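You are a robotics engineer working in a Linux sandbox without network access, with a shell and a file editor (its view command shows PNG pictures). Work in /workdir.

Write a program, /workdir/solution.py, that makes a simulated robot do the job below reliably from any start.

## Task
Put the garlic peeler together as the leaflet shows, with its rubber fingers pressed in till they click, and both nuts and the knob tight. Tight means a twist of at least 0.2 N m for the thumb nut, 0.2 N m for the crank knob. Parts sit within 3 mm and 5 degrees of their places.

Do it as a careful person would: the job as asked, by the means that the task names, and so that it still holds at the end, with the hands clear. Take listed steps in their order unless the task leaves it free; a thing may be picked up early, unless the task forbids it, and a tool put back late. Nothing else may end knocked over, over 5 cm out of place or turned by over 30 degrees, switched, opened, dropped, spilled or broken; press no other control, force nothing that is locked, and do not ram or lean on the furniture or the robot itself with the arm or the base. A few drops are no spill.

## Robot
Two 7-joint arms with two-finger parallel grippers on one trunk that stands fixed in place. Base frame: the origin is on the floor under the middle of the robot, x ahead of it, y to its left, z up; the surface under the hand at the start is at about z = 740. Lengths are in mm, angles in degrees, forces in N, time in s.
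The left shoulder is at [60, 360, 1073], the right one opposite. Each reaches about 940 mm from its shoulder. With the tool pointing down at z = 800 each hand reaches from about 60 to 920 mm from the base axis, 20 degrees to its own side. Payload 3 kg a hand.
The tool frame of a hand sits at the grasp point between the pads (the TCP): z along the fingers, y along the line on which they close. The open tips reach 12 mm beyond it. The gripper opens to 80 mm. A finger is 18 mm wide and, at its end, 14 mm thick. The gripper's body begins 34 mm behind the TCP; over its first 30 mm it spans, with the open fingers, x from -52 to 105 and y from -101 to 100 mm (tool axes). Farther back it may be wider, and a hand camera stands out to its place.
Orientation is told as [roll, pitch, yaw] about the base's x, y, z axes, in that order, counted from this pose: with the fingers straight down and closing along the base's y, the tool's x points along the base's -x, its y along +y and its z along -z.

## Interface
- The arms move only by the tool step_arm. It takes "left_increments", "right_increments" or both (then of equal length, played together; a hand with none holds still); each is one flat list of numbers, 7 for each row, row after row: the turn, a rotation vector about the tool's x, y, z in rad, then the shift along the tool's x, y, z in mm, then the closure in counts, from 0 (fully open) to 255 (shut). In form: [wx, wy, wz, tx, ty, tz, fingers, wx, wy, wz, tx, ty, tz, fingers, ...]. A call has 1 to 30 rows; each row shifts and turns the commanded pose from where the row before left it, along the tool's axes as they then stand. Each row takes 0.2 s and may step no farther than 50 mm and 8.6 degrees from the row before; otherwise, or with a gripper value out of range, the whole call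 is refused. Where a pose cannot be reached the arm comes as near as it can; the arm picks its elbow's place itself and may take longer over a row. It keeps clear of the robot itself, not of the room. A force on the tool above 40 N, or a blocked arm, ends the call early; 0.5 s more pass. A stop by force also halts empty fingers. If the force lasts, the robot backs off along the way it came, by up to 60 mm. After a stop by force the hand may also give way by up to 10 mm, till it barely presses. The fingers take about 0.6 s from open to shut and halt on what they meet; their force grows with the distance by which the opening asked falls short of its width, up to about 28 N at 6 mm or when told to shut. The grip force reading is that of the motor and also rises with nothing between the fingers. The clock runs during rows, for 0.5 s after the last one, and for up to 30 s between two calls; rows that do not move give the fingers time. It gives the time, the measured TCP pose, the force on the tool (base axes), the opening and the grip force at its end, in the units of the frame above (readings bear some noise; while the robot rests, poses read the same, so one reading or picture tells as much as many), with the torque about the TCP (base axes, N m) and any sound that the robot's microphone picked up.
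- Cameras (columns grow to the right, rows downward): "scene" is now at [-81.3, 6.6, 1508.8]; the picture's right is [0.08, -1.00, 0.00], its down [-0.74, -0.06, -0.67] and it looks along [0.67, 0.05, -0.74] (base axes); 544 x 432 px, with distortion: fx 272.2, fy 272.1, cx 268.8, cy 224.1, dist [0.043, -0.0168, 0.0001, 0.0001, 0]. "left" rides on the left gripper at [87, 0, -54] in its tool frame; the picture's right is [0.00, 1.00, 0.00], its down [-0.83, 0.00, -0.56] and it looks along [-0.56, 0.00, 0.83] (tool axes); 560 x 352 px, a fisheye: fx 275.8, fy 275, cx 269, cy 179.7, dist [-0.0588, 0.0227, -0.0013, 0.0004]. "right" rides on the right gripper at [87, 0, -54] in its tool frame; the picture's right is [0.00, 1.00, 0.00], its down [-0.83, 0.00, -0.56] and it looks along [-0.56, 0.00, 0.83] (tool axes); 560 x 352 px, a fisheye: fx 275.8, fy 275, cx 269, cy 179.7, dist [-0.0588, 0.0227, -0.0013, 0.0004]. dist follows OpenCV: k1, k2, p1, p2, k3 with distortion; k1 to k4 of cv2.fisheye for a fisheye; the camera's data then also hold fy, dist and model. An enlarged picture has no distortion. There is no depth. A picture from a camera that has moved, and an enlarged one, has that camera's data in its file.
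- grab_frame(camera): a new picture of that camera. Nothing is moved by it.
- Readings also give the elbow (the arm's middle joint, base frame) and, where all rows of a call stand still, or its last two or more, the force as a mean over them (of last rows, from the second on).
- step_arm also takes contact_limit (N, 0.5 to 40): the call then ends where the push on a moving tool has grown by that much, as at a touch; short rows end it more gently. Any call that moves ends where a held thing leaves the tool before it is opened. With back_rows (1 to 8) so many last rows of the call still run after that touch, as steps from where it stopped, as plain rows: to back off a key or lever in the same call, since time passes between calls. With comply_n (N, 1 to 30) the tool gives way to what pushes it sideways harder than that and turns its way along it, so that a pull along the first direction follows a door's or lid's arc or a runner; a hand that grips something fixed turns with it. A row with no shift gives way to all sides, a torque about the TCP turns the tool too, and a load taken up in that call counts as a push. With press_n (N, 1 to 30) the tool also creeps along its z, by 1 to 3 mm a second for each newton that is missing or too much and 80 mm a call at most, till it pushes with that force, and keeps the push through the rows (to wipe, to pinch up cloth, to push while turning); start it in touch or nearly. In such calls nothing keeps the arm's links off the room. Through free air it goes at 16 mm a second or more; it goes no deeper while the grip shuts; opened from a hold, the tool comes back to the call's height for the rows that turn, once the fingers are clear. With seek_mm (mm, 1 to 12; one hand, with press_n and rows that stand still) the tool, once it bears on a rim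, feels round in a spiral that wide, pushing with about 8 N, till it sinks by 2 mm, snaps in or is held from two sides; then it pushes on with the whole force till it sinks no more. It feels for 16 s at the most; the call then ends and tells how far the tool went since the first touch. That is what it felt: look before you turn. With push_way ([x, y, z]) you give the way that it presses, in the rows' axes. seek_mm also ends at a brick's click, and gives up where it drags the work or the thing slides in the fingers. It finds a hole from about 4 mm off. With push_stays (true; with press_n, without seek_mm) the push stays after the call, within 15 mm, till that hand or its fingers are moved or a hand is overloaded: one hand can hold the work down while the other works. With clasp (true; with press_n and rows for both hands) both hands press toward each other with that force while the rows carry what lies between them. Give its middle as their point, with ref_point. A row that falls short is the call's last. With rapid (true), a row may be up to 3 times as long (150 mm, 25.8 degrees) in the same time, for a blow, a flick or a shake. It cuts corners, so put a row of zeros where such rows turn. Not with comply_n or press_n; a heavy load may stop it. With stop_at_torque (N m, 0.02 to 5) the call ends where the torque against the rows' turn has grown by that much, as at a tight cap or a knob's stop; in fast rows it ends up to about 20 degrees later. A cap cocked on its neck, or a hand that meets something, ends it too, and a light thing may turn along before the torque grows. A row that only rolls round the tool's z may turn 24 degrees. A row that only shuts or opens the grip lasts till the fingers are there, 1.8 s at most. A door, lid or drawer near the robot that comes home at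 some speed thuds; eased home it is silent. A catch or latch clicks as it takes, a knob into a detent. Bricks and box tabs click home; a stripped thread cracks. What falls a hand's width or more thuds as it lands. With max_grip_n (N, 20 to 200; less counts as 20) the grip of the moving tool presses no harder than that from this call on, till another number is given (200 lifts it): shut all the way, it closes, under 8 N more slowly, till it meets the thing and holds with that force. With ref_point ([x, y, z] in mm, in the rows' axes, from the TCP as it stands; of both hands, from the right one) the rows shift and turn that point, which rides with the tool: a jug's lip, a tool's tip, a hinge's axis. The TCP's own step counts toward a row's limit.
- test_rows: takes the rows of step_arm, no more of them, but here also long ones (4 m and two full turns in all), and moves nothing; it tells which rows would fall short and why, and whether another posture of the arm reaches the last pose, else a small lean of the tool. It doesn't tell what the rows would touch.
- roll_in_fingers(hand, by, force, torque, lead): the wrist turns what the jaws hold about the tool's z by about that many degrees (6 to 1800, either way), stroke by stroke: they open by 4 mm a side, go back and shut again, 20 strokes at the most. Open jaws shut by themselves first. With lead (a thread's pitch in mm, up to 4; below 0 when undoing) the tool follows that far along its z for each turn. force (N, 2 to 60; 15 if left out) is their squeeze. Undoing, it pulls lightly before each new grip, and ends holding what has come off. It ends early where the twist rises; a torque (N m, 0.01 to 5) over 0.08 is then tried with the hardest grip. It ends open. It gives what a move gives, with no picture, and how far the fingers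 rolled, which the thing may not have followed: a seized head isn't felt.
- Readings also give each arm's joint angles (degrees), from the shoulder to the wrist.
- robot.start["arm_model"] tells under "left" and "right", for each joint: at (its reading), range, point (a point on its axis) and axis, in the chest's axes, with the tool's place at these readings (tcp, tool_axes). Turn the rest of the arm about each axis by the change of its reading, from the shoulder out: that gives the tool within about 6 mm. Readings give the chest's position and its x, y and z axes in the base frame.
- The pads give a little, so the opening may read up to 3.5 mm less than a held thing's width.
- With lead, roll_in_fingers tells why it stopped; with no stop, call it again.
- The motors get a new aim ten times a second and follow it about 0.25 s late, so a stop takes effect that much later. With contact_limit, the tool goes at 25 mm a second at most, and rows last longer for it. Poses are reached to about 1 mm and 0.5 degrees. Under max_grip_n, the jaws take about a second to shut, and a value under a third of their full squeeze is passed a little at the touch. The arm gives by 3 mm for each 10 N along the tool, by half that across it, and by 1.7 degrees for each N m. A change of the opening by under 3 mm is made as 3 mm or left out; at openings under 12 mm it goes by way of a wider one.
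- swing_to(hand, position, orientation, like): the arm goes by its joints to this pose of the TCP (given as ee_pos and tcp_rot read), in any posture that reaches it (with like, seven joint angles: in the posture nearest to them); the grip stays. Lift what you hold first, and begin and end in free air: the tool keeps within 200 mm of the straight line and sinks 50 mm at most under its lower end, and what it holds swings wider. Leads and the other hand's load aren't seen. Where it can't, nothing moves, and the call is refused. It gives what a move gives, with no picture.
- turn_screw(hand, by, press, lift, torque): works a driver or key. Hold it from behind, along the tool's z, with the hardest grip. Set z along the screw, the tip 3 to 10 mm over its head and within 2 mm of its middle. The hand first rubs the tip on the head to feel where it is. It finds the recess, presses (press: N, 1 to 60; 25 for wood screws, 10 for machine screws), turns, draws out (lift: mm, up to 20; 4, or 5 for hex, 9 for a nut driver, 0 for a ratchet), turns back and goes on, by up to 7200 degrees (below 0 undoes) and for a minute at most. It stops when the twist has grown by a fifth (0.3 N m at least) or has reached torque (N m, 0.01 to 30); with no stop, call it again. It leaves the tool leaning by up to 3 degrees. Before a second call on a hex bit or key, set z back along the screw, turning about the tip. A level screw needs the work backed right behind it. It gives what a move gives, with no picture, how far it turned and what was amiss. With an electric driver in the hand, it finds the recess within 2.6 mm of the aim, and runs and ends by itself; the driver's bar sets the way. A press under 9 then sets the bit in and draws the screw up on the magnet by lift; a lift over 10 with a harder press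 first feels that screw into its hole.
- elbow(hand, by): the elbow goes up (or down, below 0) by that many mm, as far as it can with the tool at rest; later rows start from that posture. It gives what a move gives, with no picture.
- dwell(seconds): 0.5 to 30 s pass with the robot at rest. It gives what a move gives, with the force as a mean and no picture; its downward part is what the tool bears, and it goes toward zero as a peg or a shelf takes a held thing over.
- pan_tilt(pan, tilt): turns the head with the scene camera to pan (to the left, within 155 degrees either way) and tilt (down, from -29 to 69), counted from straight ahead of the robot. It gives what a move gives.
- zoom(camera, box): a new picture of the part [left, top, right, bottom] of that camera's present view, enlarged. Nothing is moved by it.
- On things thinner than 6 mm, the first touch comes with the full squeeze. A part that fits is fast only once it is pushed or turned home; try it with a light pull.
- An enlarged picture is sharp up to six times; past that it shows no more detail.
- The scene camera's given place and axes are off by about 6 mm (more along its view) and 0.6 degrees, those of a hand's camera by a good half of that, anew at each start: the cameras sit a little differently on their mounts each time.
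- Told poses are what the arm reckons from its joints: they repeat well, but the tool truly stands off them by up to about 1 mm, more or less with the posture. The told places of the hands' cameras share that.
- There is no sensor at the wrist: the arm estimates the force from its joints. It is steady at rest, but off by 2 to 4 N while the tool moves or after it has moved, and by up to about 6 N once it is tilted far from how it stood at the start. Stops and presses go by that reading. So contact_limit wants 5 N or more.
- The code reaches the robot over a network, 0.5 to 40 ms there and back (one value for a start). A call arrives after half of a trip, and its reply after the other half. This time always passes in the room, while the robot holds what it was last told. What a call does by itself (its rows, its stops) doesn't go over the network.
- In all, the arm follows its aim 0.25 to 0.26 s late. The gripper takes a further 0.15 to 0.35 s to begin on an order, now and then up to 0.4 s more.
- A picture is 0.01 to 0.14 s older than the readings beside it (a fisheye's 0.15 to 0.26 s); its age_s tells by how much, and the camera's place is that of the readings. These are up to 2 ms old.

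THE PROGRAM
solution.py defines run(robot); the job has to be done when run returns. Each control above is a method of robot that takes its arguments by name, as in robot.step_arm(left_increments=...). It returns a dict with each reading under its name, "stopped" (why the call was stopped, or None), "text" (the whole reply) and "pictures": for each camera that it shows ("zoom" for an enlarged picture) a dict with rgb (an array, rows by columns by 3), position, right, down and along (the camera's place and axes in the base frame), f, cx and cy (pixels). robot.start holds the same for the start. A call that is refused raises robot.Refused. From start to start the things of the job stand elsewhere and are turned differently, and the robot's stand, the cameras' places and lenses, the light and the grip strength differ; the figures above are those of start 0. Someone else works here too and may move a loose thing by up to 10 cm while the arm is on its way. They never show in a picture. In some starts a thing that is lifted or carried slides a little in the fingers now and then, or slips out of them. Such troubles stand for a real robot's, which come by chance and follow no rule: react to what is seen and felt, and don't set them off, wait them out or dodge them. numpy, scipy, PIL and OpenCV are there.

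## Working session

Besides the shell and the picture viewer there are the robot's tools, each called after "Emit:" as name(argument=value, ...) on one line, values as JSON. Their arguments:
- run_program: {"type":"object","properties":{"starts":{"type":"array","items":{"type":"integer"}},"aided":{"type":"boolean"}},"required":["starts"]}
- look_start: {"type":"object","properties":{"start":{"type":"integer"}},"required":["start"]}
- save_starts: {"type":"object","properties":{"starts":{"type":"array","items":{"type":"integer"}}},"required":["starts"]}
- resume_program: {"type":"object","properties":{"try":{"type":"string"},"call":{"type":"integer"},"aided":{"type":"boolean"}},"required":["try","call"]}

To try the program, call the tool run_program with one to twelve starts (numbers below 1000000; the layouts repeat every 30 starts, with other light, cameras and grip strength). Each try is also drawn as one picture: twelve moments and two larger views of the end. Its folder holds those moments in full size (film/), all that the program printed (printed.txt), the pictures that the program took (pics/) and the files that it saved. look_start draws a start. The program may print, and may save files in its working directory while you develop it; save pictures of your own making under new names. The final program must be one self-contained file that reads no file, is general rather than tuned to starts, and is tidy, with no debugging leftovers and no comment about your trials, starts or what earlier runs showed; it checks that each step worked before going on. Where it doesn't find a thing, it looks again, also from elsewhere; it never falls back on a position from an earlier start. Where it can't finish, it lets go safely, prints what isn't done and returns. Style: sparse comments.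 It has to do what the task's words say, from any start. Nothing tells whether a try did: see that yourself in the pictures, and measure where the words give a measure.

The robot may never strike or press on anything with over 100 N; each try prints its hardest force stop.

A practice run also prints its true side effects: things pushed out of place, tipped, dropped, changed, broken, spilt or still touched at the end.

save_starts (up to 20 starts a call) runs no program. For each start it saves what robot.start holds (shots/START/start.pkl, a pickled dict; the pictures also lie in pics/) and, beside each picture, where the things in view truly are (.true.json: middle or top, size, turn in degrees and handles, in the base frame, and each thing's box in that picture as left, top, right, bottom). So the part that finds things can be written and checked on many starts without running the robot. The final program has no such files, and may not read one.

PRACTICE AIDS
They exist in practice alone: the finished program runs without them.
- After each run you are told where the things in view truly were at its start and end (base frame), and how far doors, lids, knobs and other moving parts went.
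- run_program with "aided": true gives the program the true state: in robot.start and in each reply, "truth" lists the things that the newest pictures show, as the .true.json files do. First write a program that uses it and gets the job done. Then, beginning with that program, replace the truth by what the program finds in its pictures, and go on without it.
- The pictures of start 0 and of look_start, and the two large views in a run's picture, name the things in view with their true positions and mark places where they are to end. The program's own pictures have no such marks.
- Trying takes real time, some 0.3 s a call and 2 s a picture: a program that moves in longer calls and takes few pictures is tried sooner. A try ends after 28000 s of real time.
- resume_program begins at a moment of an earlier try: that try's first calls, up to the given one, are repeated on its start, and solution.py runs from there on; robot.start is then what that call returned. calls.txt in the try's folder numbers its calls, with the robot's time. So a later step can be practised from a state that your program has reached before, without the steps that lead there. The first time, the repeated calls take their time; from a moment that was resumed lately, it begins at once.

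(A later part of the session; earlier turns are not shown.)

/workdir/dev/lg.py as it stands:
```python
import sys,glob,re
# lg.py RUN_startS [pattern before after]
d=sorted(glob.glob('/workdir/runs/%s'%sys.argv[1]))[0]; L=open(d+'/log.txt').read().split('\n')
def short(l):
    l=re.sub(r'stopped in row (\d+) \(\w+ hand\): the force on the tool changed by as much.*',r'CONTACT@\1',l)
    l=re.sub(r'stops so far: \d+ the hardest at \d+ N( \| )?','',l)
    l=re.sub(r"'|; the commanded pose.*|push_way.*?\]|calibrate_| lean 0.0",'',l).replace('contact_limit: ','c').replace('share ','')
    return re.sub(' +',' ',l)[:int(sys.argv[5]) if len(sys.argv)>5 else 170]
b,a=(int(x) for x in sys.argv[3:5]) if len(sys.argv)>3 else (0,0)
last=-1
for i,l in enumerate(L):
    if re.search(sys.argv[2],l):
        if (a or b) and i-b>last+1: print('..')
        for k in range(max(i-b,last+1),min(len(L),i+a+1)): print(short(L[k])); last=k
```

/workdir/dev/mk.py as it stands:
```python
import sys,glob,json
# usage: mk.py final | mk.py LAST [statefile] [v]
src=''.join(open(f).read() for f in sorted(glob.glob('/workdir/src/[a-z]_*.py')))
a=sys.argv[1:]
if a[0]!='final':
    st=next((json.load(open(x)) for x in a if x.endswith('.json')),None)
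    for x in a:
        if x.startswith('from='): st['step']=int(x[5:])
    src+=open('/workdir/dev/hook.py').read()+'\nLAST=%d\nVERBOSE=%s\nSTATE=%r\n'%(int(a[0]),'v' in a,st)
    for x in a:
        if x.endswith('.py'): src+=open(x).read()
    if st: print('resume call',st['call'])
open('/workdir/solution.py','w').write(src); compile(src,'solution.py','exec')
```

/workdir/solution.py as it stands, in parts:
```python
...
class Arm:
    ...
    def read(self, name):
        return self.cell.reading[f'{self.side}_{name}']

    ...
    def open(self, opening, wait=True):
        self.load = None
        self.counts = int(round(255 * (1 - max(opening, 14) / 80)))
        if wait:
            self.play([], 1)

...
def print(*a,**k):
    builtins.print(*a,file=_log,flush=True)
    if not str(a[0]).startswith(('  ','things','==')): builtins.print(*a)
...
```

```bash
cd /workdir; cat /tmp/m1.txt /tmp/m2.txt | grep -A3 -E "^(7|8|18|19) "; python dev/mk.py final; python -m pyflakes solution.py 2>&1 | head; awk 'length>120' solution.py | head -5; grep -n "#" solution.py | grep -v -- "------"; sed -n 1,30p solution.py; python - <<'EOF'
import re,ast
s=open('/workdir/solution.py').read(); t=ast.parse(s)
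names=set()
for n in ast.walk(t):
    if isinstance(n,(ast.FunctionDef,ast.ClassDef)): names.add(n.name)
for n in t.body:
    if isinstance(n,ast.Assign):
        for x in ast.walk(n.targets[0]):
            if isinstance(x,ast.Name): names.add(x.id)
print([n for n in names if len(re.findall(r'\b%s\b'%n,s))<2])
EOF
python dev/mk.py 16
```

```text
7 59s calls 494 zooms 143 t 1076 pa:l ro:r fi:r fi:l fi:l fi:r PUT fi:l dr:r PUT fi:r PUT fi:r fi:r PUT fi:r sh:r dr:r ba:r nu:r nu:r bu:l cr:l kn:l
     REACH right [510. -12. 863.   3. -23. 104.] in travel<measure<take<set_aside<fetch
     HIT right -1 at [658.  20. 830.] in slide<press<press_home
10 55s calls 497 zooms 142 t 1126 ba:l PUT pa:l ro:l fi:r fi:l fi:r fi:l fi:l PUT fi:l sh:l PUT fi:l PUT fi:l sh:l dr:r ba:l nu:l nu:r bu:r cr:l kn:l
python3.13: No module named pyflakes
284:# how a part may lie after a fall, and the round section by which it is picked up then: a point on its axis, its width
539:# colours, the height at which they show, and the patch they make: half length, half width, radius, bore
1103:# further grips that serve only to bring a part to a better place
1115:# lying parts that are passed to the other hand, and its grip from their top
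1133:    # taken by its end, the bar would sag and drag its rails along
1588:# What a part is centred by, and its height over the table. Counted from its place: how high it is clear of all,
1589:# where it can first meet something, and how far it has to sink by a light touch. Last, the push that it gets.
"""Puts the garlic peeler together in the order of its leaflet.

Lengths are in mm and angles in degrees; poses are 4 x 4 matrices in the base frame.
"""
from collections import defaultdict, namedtuple
from contextlib import suppress
from itertools import product

import cv2
import numpy as np
from scipy.optimize import least_squares
from scipy.spatial import ConvexHull

TABLE = 740.0
UP = np.array([0.0, 0.0, 1.0])
inv = np.linalg.inv
norm = np.linalg.norm


class Trouble(Exception):
    """A step did not work out."""


class Stuck(Trouble):
    """There is no way to move a thing as matters stand."""


class Lost(Trouble):
    """A thing is not where it was."""

['run']
```

Emit:
run_program(starts=[136,137,156,125,129,131], aided=true)

```text
start 136: the program ran to its end; ended at 2082 s after 884 calls; force stops 0; side effects: none; picture: runs/044_start136/film.png
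truly, at the start (base frame, mm): peeler base middle [574.0, 155.0, 798.0], turned -93.0 degrees; skin pan middle [636.0, 427.0, 751.0], turned 10.0 degrees; peeler rotor middle [448.0, 406.0, 757.0], turned -80.0 degrees; drive shaft middle [405.0, -136.0, 790.0], turned -87.0 degrees; peeling drum middle [548.0, -161.0, 776.0], turned -94.0 degrees; bearing bar middle [463.0, 150.0, 757.0], turned -90.0 degrees; brass bush middle [401.0, 295.0, 749.0], turned 80.0 degrees; peeler crank middle [359.0, 578.0, 764.0], turned 14.0 degrees; rubber finger middle [315.0, -111.0, 747.0], turned -102.0 degrees; rubber finger middle [537.0, 4.0, 747.0], turned 79.0 degrees; rubber finger middle [310.0, 105.0, 747.0], turned -138.0 degrees; rubber finger middle [669.0, -98.0, 747.0], turned -121.0 degrees; rubber finger middle [611.0, -9.0, 747.0], turned 82.0 degrees; rubber finger middle [321.0, -43.0, 747.0], turned 36.0 degrees; thumb nut middle [387.0, 239.0, 748.0], turned -16.0 degrees; thumb nut middle [403.0, 96.0, 748.0], turned -39.0 degrees
truly, at the end (base frame, mm): peeler base middle [574.0, 155.0, 798.0], turned -93.0 degrees; skin pan middle [574.0, 155.0, 766.0], turned -44.0 degrees; peeler rotor middle [574.0, 155.0, 782.0], turned 16.0 degrees; drive shaft middle [574.0, 155.0, 830.0], turned 76.0 degrees; peeling drum middle [574.0, 155.0, 794.0], turned -66.0 degrees; bearing bar middle [574.0, 155.0, 837.0], turned -93.0 degrees; brass bush middle [574.0, 155.0, 841.0], turned 62.0 degrees; peeler crank middle [578.0, 188.0, 874.0], turned 82.0 degrees; rubber finger middle [564.0, 115.0, 787.0], turned -143.0 degrees; rubber finger middle [603.0, 126.0, 787.0], turned 129.0 degrees; rubber finger middle [535.0, 144.0, 787.0], turned -119.0 degrees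; rubber finger middle [545.0, 183.0, 787.0], turned 160.0 degrees; rubber finger middle [614.0, 166.0, 787.0], turned 73.0 degrees; rubber finger middle [584.0, 194.0, 787.0], turned -137.0 degrees; thumb nut middle [568.0, 57.0, 850.0], turned -57.0 degrees; thumb nut middle [579.0, 253.0, 850.0], turned -89.0 degrees
Trouble: the rotor slipped out of the fingers
Trouble: the right arm falls short
Trouble: the finger slipped out of the fingers
all done, real 3098

start 137: the program ran to its end; ended at 1704 s after 720 calls; force stops 0; side effects: none; picture: runs/044_start137/film.png
truly, at the start (base frame, mm): peeler base middle [620.0, 162.0, 798.0], turned -88.0 degrees; skin pan middle [655.0, 451.0, 751.0], turned 100.0 degrees; peeler rotor middle [475.0, 367.0, 757.0], turned -178.0 degrees; drive shaft middle [440.0, -147.0, 790.0], turned -90.0 degrees; peeling drum middle [650.0, -159.0, 776.0], turned -86.0 degrees; bearing bar middle [513.0, 150.0, 757.0], turned -90.0 degrees; brass bush middle [366.0, 71.0, 749.0], turned 16.0 degrees; peeler crank middle [441.0, 493.0, 764.0], turned 122.0 degrees; rubber finger middle [348.0, 161.0, 747.0], turned 167.0 degrees; rubber finger middle [468.0, 231.0, 747.0], turned -62.0 degrees; rubber finger middle [520.0, -65.0, 747.0], turned -25.0 degrees; rubber finger middle [496.0, -111.0, 747.0], turned 66.0 degrees; rubber finger middle [471.0, 71.0, 747.0], turned -144.0 degrees; rubber finger middle [722.0, 35.0, 747.0], turned 61.0 degrees; thumb nut middle [396.0, 266.0, 748.0], turned -86.0 degrees; thumb nut middle [369.0, -102.0, 748.0], turned 92.0 degrees
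truly, at the end (base frame, mm): peeler base middle [620.0, 162.0, 798.0], turned -88.0 degrees; skin pan middle [620.0, 162.0, 766.0], turned 45.0 degrees; peeler rotor middle [619.0, 162.0, 782.0], turned 81.0 degrees; drive shaft middle [620.0, 162.0, 830.0], turned -99.0 degrees; peeling drum middle [621.0, 162.0, 794.0], turned -13.0 degrees; bearing bar middle [620.0, 162.0, 837.0], turned -88.0 degrees; brass bush middle [620.0, 162.0, 841.0], turned -14.0 degrees; peeler crank middle [619.0, 129.0, 874.0], turned -93.0 degrees; rubber finger middle [613.0, 122.0, 787.0], turned -128.0 degrees; rubber finger middle [581.0, 148.0, 787.0], turned -24.0 degrees; rubber finger middle [587.0, 188.0, 787.0], turned -178.0 degrees; rubber finger middle [626.0, 203.0, 787.0], turned -142.0 degrees; rubber finger middle [651.0, 137.0, 787.0], turned 164.0 degrees; rubber finger middle [658.0, 177.0, 787.0], turned 79.0 degrees; thumb nut middle [624.0, 64.0, 850.0], turned -121.0 degrees; thumb nut middle [616.0, 260.0, 850.0], turned 103.0 degrees
all done, real 2654

start 156: the program ran to its end; ended at 1725 s after 743 calls; force stops 0; side effects: none; picture: runs/044_start156/film.png
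truly, at the start (base frame, mm): peeler base middle [693.0, 66.0, 798.0], turned -104.0 degrees; skin pan middle [723.0, 332.0, 751.0], turned -97.0 degrees; peeler rotor middle [505.0, 267.0, 757.0], turned 169.0 degrees; drive shaft middle [490.0, -247.0, 790.0], turned -90.0 degrees; peeling drum middle [712.0, -164.0, 776.0], turned -72.0 degrees; bearing bar middle [563.0, 50.0, 757.0], turned -90.0 degrees; brass bush middle [478.0, -52.0, 749.0], turned -159.0 degrees; peeler crank middle [608.0, 501.0, 764.0], turned -139.0 degrees; rubber finger middle [541.0, -272.0, 747.0], turned -132.0 degrees; rubber finger middle [412.0, -188.0, 747.0], turned 139.0 degrees; rubber finger middle [596.0, -321.0, 747.0], turned 89.0 degrees; rubber finger middle [648.0, -292.0, 747.0], turned 96.0 degrees; rubber finger middle [423.0, -39.0, 747.0], turned -105.0 degrees; rubber finger middle [558.0, -174.0, 747.0], turned 74.0 degrees; thumb nut middle [497.0, 2.0, 748.0], turned 60.0 degrees; thumb nut middle [500.0, 105.0, 748.0], turned -174.0 degrees
truly, at the end (base frame, mm): peeler base middle [693.0, 66.0, 798.0], turned -104.0 degrees; skin pan middle [693.0, 66.0, 766.0], turned -81.0 degrees; peeler rotor middle [692.0, 67.0, 782.0], turned 64.0 degrees; drive shaft middle [693.0, 66.0, 830.0], turned -114.0 degrees; peeling drum middle [693.0, 66.0, 794.0], turned -11.0 degrees; bearing bar middle [692.0, 66.0, 837.0], turned -104.0 degrees; brass bush middle [693.0, 65.0, 841.0], turned 167.0 degrees; peeler crank middle [683.0, 34.0, 874.0], turned -108.0 degrees; rubber finger middle [670.0, 101.0, 787.0], turned -79.0 degrees; rubber finger middle [652.0, 64.0, 787.0], turned 142.0 degrees; rubber finger middle [674.0, 30.0, 787.0], turned -142.0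 degrees; rubber finger middle [715.0, 33.0, 787.0], turned 156.0 degrees; rubber finger middle [733.0, 69.0, 787.0], turned -22.0 degrees; rubber finger middle [710.0, 103.0, 787.0], turned -157.0 degrees; thumb nut middle [669.0, -29.0, 850.0], turned 29.0 degrees; thumb nut middle [716.0, 161.0, 850.0], turned 86.0 degrees
all done, real 2693

start 125: the program ran to its end; ended at 1731 s after 732 calls; force stops 0; side effects: none; picture: runs/044_start125/film.png
truly, at the start (base frame, mm): peeler base middle [701.0, 109.0, 798.0], turned -96.0 degrees; skin pan middle [683.0, 394.0, 751.0], turned 131.0 degrees; peeler rotor middle [489.0, 340.0, 757.0], turned -97.0 degrees; drive shaft middle [490.0, -197.0, 790.0], turned -90.0 degrees; peeling drum middle [770.0, -119.0, 776.0], turned -6.0 degrees; bearing bar middle [548.0, 114.0, 757.0], turned -91.0 degrees; brass bush middle [490.0, 102.0, 749.0], turned -79.0 degrees; peeler crank middle [467.0, 493.0, 764.0], turned 63.0 degrees; rubber finger middle [556.0, -231.0, 747.0], turned 17.0 degrees; rubber finger middle [608.0, -41.0, 747.0], turned 104.0 degrees; rubber finger middle [414.0, -120.0, 747.0], turned 24.0 degrees; rubber finger middle [387.0, 79.0, 747.0], turned 99.0 degrees; rubber finger middle [473.0, -284.0, 747.0], turned 93.0 degrees; rubber finger middle [454.0, 59.0, 747.0], turned 173.0 degrees; thumb nut middle [652.0, -223.0, 748.0], turned 0.0 degrees; thumb nut middle [427.0, -3.0, 748.0], turned -161.0 degrees
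truly, at the end (base frame, mm): peeler base middle [700.0, 109.0, 798.0], turned -96.0 degrees; skin pan middle [701.0, 109.0, 766.0], turned 79.0 degrees; peeler rotor middle [700.0, 109.0, 782.0], turned -166.0 degrees; drive shaft middle [701.0, 109.0, 830.0], turned -107.0 degrees; peeling drum middle [701.0, 109.0, 794.0], turned 55.0 degrees; bearing bar middle [700.0, 109.0, 837.0], turned -96.0 degrees; brass bush middle [700.0, 109.0, 841.0], turned -146.0 degrees; peeler crank middle [694.0, 77.0, 874.0], turned -101.0 degrees; rubber finger middle [660.0, 99.0, 787.0], turned -126.0 degrees; rubber finger middle [672.0, 139.0, 787.0], turned 153.0 degrees; rubber finger middle [740.0, 119.0, 787.0], turned -113.0 degrees; rubber finger middle [729.0, 80.0, 787.0], turned 151.0 degrees; rubber finger middle [711.0, 149.0, 787.0], turned -107.0 degrees; rubber finger middle [689.0, 70.0, 787.0], turned -80.0 degrees; thumb nut middle [690.0, 12.0, 850.0], turned 3.0 degrees; thumb nut middle [711.0, 207.0, 850.0], turned -140.0 degrees
all done, real 2521

start 129: the program ran to its end; ended at 1873 s after 774 calls; force stops 0; side effects: none; picture: runs/044_start129/film.png
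truly, at the start (base frame, mm): peeler base middle [593.0, 144.0, 798.0], turned -99.0 degrees; skin pan middle [598.0, 462.0, 751.0], turned 88.0 degrees; peeler rotor middle [369.0, 378.0, 757.0], turned -130.0 degrees; drive shaft middle [390.0, -147.0, 790.0], turned -90.0 degrees; peeling drum middle [598.0, -93.0, 776.0], turned -95.0 degrees; bearing bar middle [455.0, 138.0, 757.0], turned -92.0 degrees; brass bush middle [595.0, 337.0, 749.0], turned -101.0 degrees; peeler crank middle [396.0, 513.0, 764.0], turned -151.0 degrees; rubber finger middle [339.0, -208.0, 747.0], turned -80.0 degrees; rubber finger middle [300.0, -58.0, 747.0], turned -142.0 degrees; rubber finger middle [375.0, 55.0, 747.0], turned 102.0 degrees; rubber finger middle [477.0, -46.0, 747.0], turned 110.0 degrees; rubber finger middle [433.0, -195.0, 747.0], turned -126.0 degrees; rubber finger middle [313.0, -149.0, 747.0], turned 71.0 degrees; thumb nut middle [506.0, 340.0, 748.0], turned 98.0 degrees; thumb nut middle [319.0, 66.0, 748.0], turned -122.0 degrees
truly, at the end (base frame, mm): peeler base middle [592.0, 143.0, 798.0], turned -99.0 degrees; skin pan middle [592.0, 143.0, 766.0], turned -31.0 degrees; peeler rotor middle [592.0, 143.0, 782.0], turned 72.0 degrees; drive shaft middle [592.0, 144.0, 830.0], turned -169.0 degrees; peeling drum middle [592.0, 142.0, 794.0], turned 0.0 degrees; bearing bar middle [592.0, 143.0, 837.0], turned -99.0 degrees; brass bush middle [592.0, 144.0, 841.0], turned -127.0 degrees; peeler crank middle [599.0, 175.0, 874.0], turned 77.0 degrees; rubber finger middle [552.0, 135.0, 787.0], turned -16.0 degrees; rubber finger middle [579.0, 105.0, 787.0], turned 104.0 degrees; rubber finger middle [605.0, 182.0, 787.0], turned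 -66.0 degrees; rubber finger middle [633.0, 152.0, 787.0], turned -30.0 degrees; rubber finger middle [565.0, 174.0, 787.0], turned 90.0 degrees; thumb nut middle [607.0, 240.0, 850.0], turned 38.0 degrees; thumb nut middle [577.0, 47.0, 850.0], turned -178.0 degrees; crank knob middle [592.0, 144.0, 872.0], turned 22.0 degrees
all done, real 2740

start 131: the program ran to its end; ended at 1886 s after 785 calls; force stops 0; side effects: none; picture: runs/044_start131/film.png
truly, at the start (base frame, mm): peeler base middle [630.0, 108.0, 798.0], turned -96.0 degrees; skin pan middle [614.0, 402.0, 751.0], turned -146.0 degrees; peeler rotor middle [379.0, 345.0, 757.0], turned 71.0 degrees; drive shaft middle [390.0, -197.0, 790.0], turned -90.0 degrees; peeling drum middle [605.0, -224.0, 776.0], turned 82.0 degrees; bearing bar middle [487.0, 68.0, 757.0], turned -88.0 degrees; brass bush middle [303.0, 134.0, 749.0], turned 101.0 degrees; peeler crank middle [441.0, 474.0, 764.0], turned -2.0 degrees; rubber finger middle [329.0, -128.0, 747.0], turned 102.0 degrees; rubber finger middle [414.0, -242.0, 747.0], turned -145.0 degrees; rubber finger middle [538.0, -55.0, 747.0], turned -104.0 degrees; rubber finger middle [295.0, -212.0, 747.0], turned 70.0 degrees; rubber finger middle [424.0, -283.0, 747.0], turned -144.0 degrees; rubber finger middle [320.0, -42.0, 747.0], turned 157.0 degrees; thumb nut middle [364.0, 225.0, 748.0], turned -156.0 degrees; thumb nut middle [498.0, 224.0, 748.0], turned 4.0 degrees
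truly, at the end (base frame, mm): peeler base middle [629.0, 108.0, 798.0], turned -96.0 degrees; skin pan middle [629.0, 108.0, 766.0], turned 168.0 degrees; peeler rotor middle [629.0, 108.0, 782.0], turned -51.0 degrees; drive shaft middle [629.0, 108.0, 830.0], turned -169.0 degrees; peeling drum middle [629.0, 107.0, 794.0], turned 146.0 degrees; bearing bar middle [629.0, 107.0, 837.0], turned -96.0 degrees; brass bush middle [628.0, 108.0, 841.0], turned 81.0 degrees; peeler crank middle [634.0, 140.0, 874.0], turned 79.0 degrees; rubber finger middle [603.0, 139.0, 787.0], turned -11.0 degrees; rubber finger middle [670.0, 114.0, 787.0], turned 147.0 degrees; rubber finger middle [589.0, 101.0, 787.0], turned -21.0 degrees; rubber finger middle [644.0, 146.0, 787.0], turned -69.0 degrees; rubber finger middle [655.0, 76.0, 787.0], turned 148.0 degrees; rubber finger middle [615.0, 69.0, 787.0], turned 89.0 degrees; thumb nut middle [619.0, 11.0, 850.0], turned -159.0 degrees; thumb nut middle [639.0, 206.0, 850.0], turned -25.0 degrees
all done, real 2853
```

```bash
cd /workdir; for r in runs/044_*; do echo -n "${r: -3} "; awk '/== step 2 /,/== step 8 /' $r/log.txt | grep -E "lower left|pressed" | sed -E "s/.*lower left \[ *[^ ]+ +[^ ]+ +([^] ]+) *\].*/\1/; s/.*snap (.).* z ([^ ]+) .*/\1\2;/" | tr '\n' ' '; echo -n " || bush "; awk '/== step 13/,/== step 14/' $r/log.txt | grep -E "lower left|seek_mm" | sed -E "s/.*lower left (\[[^]]*\]).*/L\1/; s/.*first touch: (\[[^]]*\]).*/S\1/" | tr '\n' ' ' | tr -s ' '; echo " || $(grep -c 'tighten True' $r/log.txt) tight"; done; python dev/lg.py 044_start136 'falls short' 4 0 220 | head -8; python dev/mk.py final; cp solution.py /tmp/final_v1.py; md5sum solution.py
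```

```text
125 6.9 -0.1 T-1.7; 0.3 T-1.1; 3.1 T1.4; 1.3 T-0.1; -0.8 0.5 T-0.4; -0. 1. T0.0;  || bush L[-0.1 -0.3 17.6] S[1.3 0.8 -10.1]  || 3 tight
129 0.1 T-1.6; 0.3 T-1.2; -1.1 -0.3 T-1.1; -1.1 -0.4 T-2.4; -1.2 0.1 T-1.3; -0.6 6.6 T0.5;  || bush L[0.2 0.4 7.3] S[0.0 0.2 -7.0]  || 3 tight
131 7.8 7.6 1.1 T-0.7; -0.7 T-2.6; -0.1 -0.6 T-2.4; -1.2 -0.6 T-2.3; -1.3 4.4 T-1.7; -0.3 -0.3 T-2.4;  || bush L[0.1 0.5 7.3] S[0.0 -0.6 -6.5]  || 3 tight
136 -0.4 T-2.1; -0.5 T-2.0; 0.1 T-1.6; -0.4 0.2 T-1.2; -1.1 0.3 T-1.5; -1.5 8.9 2.1 T-0.7;  || bush L[0.1 0.8 6.6] S[0.2 0.4 -2.9]  || 3 tight
137 -0.1 T-6.1; 0.3 T-1.4; 6.5 4. T-2.0; -0.9 -0.3 T-1.5; -2.2 0.4 T-1.0; -1. 0.2 T-1.3;  || bush L[ 0. -0.3 8.7] S[-0.1 -0.3 -8.9]  || 3 tight
156 -1. T-2.8; 4.7 T-1.6; -0.4 T-2.8; -0.8 -0.7 T-2.4; -0.3 -0.5 T-2.2; -0.7 -0.2 T-1.6;  || bush L[ 0.7 -0.6 17.7] S[-0.6 -0.7 -0.6] L[-0.3 -0.2 18.1] S[-1.4 1.5 -8.4]  || 3 tight
..
 #200 t376 elbow r {hand: right by: 400} p[249.7 -700.2 1100.3] e[-0.3 -0.2 0.3] F[0 0 0] w23.6 [92 32 -156 143 14 67 -43] 
 [59] r spot finger 1.00 d[ 0.4 -0.4 0.7] r[ 0. -0. -0.8] -> [325.8 117.9 748.8] yaw -138.1 lean 92.2
 #204 t386 elbow r {hand: right by: 400} p[272.3 69.2 826.7] e[-0.1 0.5 2.1] F[3 -2 0] w23.6 [164 -63 -104 135 -78 62 -111] 
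 travel failed: goal [537. 61. 790. 0. -0. 116.] at [532. 61. 792. 0. -0. 116.] joints [163.7, -98.6, -96.2, 123.6, -100.9, 89.5, -114.4] strain 1.80
 !! Trouble(the right arm falls short) travel:999 < _trav:2120 < take:1435 < fetch:1687 < fit:1891
Trouble: the right arm falls short
4300bbf5b22b479d7ae073c054927cbf  solution.py
```

```bash
cd /workdir; md5sum solution.py /tmp/final_v1.py; wc -l solution.py; ls
```

```text
4300bbf5b22b479d7ae073c054927cbf  solution.py
4300bbf5b22b479d7ae073c054927cbf  /tmp/final_v1.py
1996 solution.py
dev
mont.py
pics
runs
shots
solution.py
src
start0
v
```

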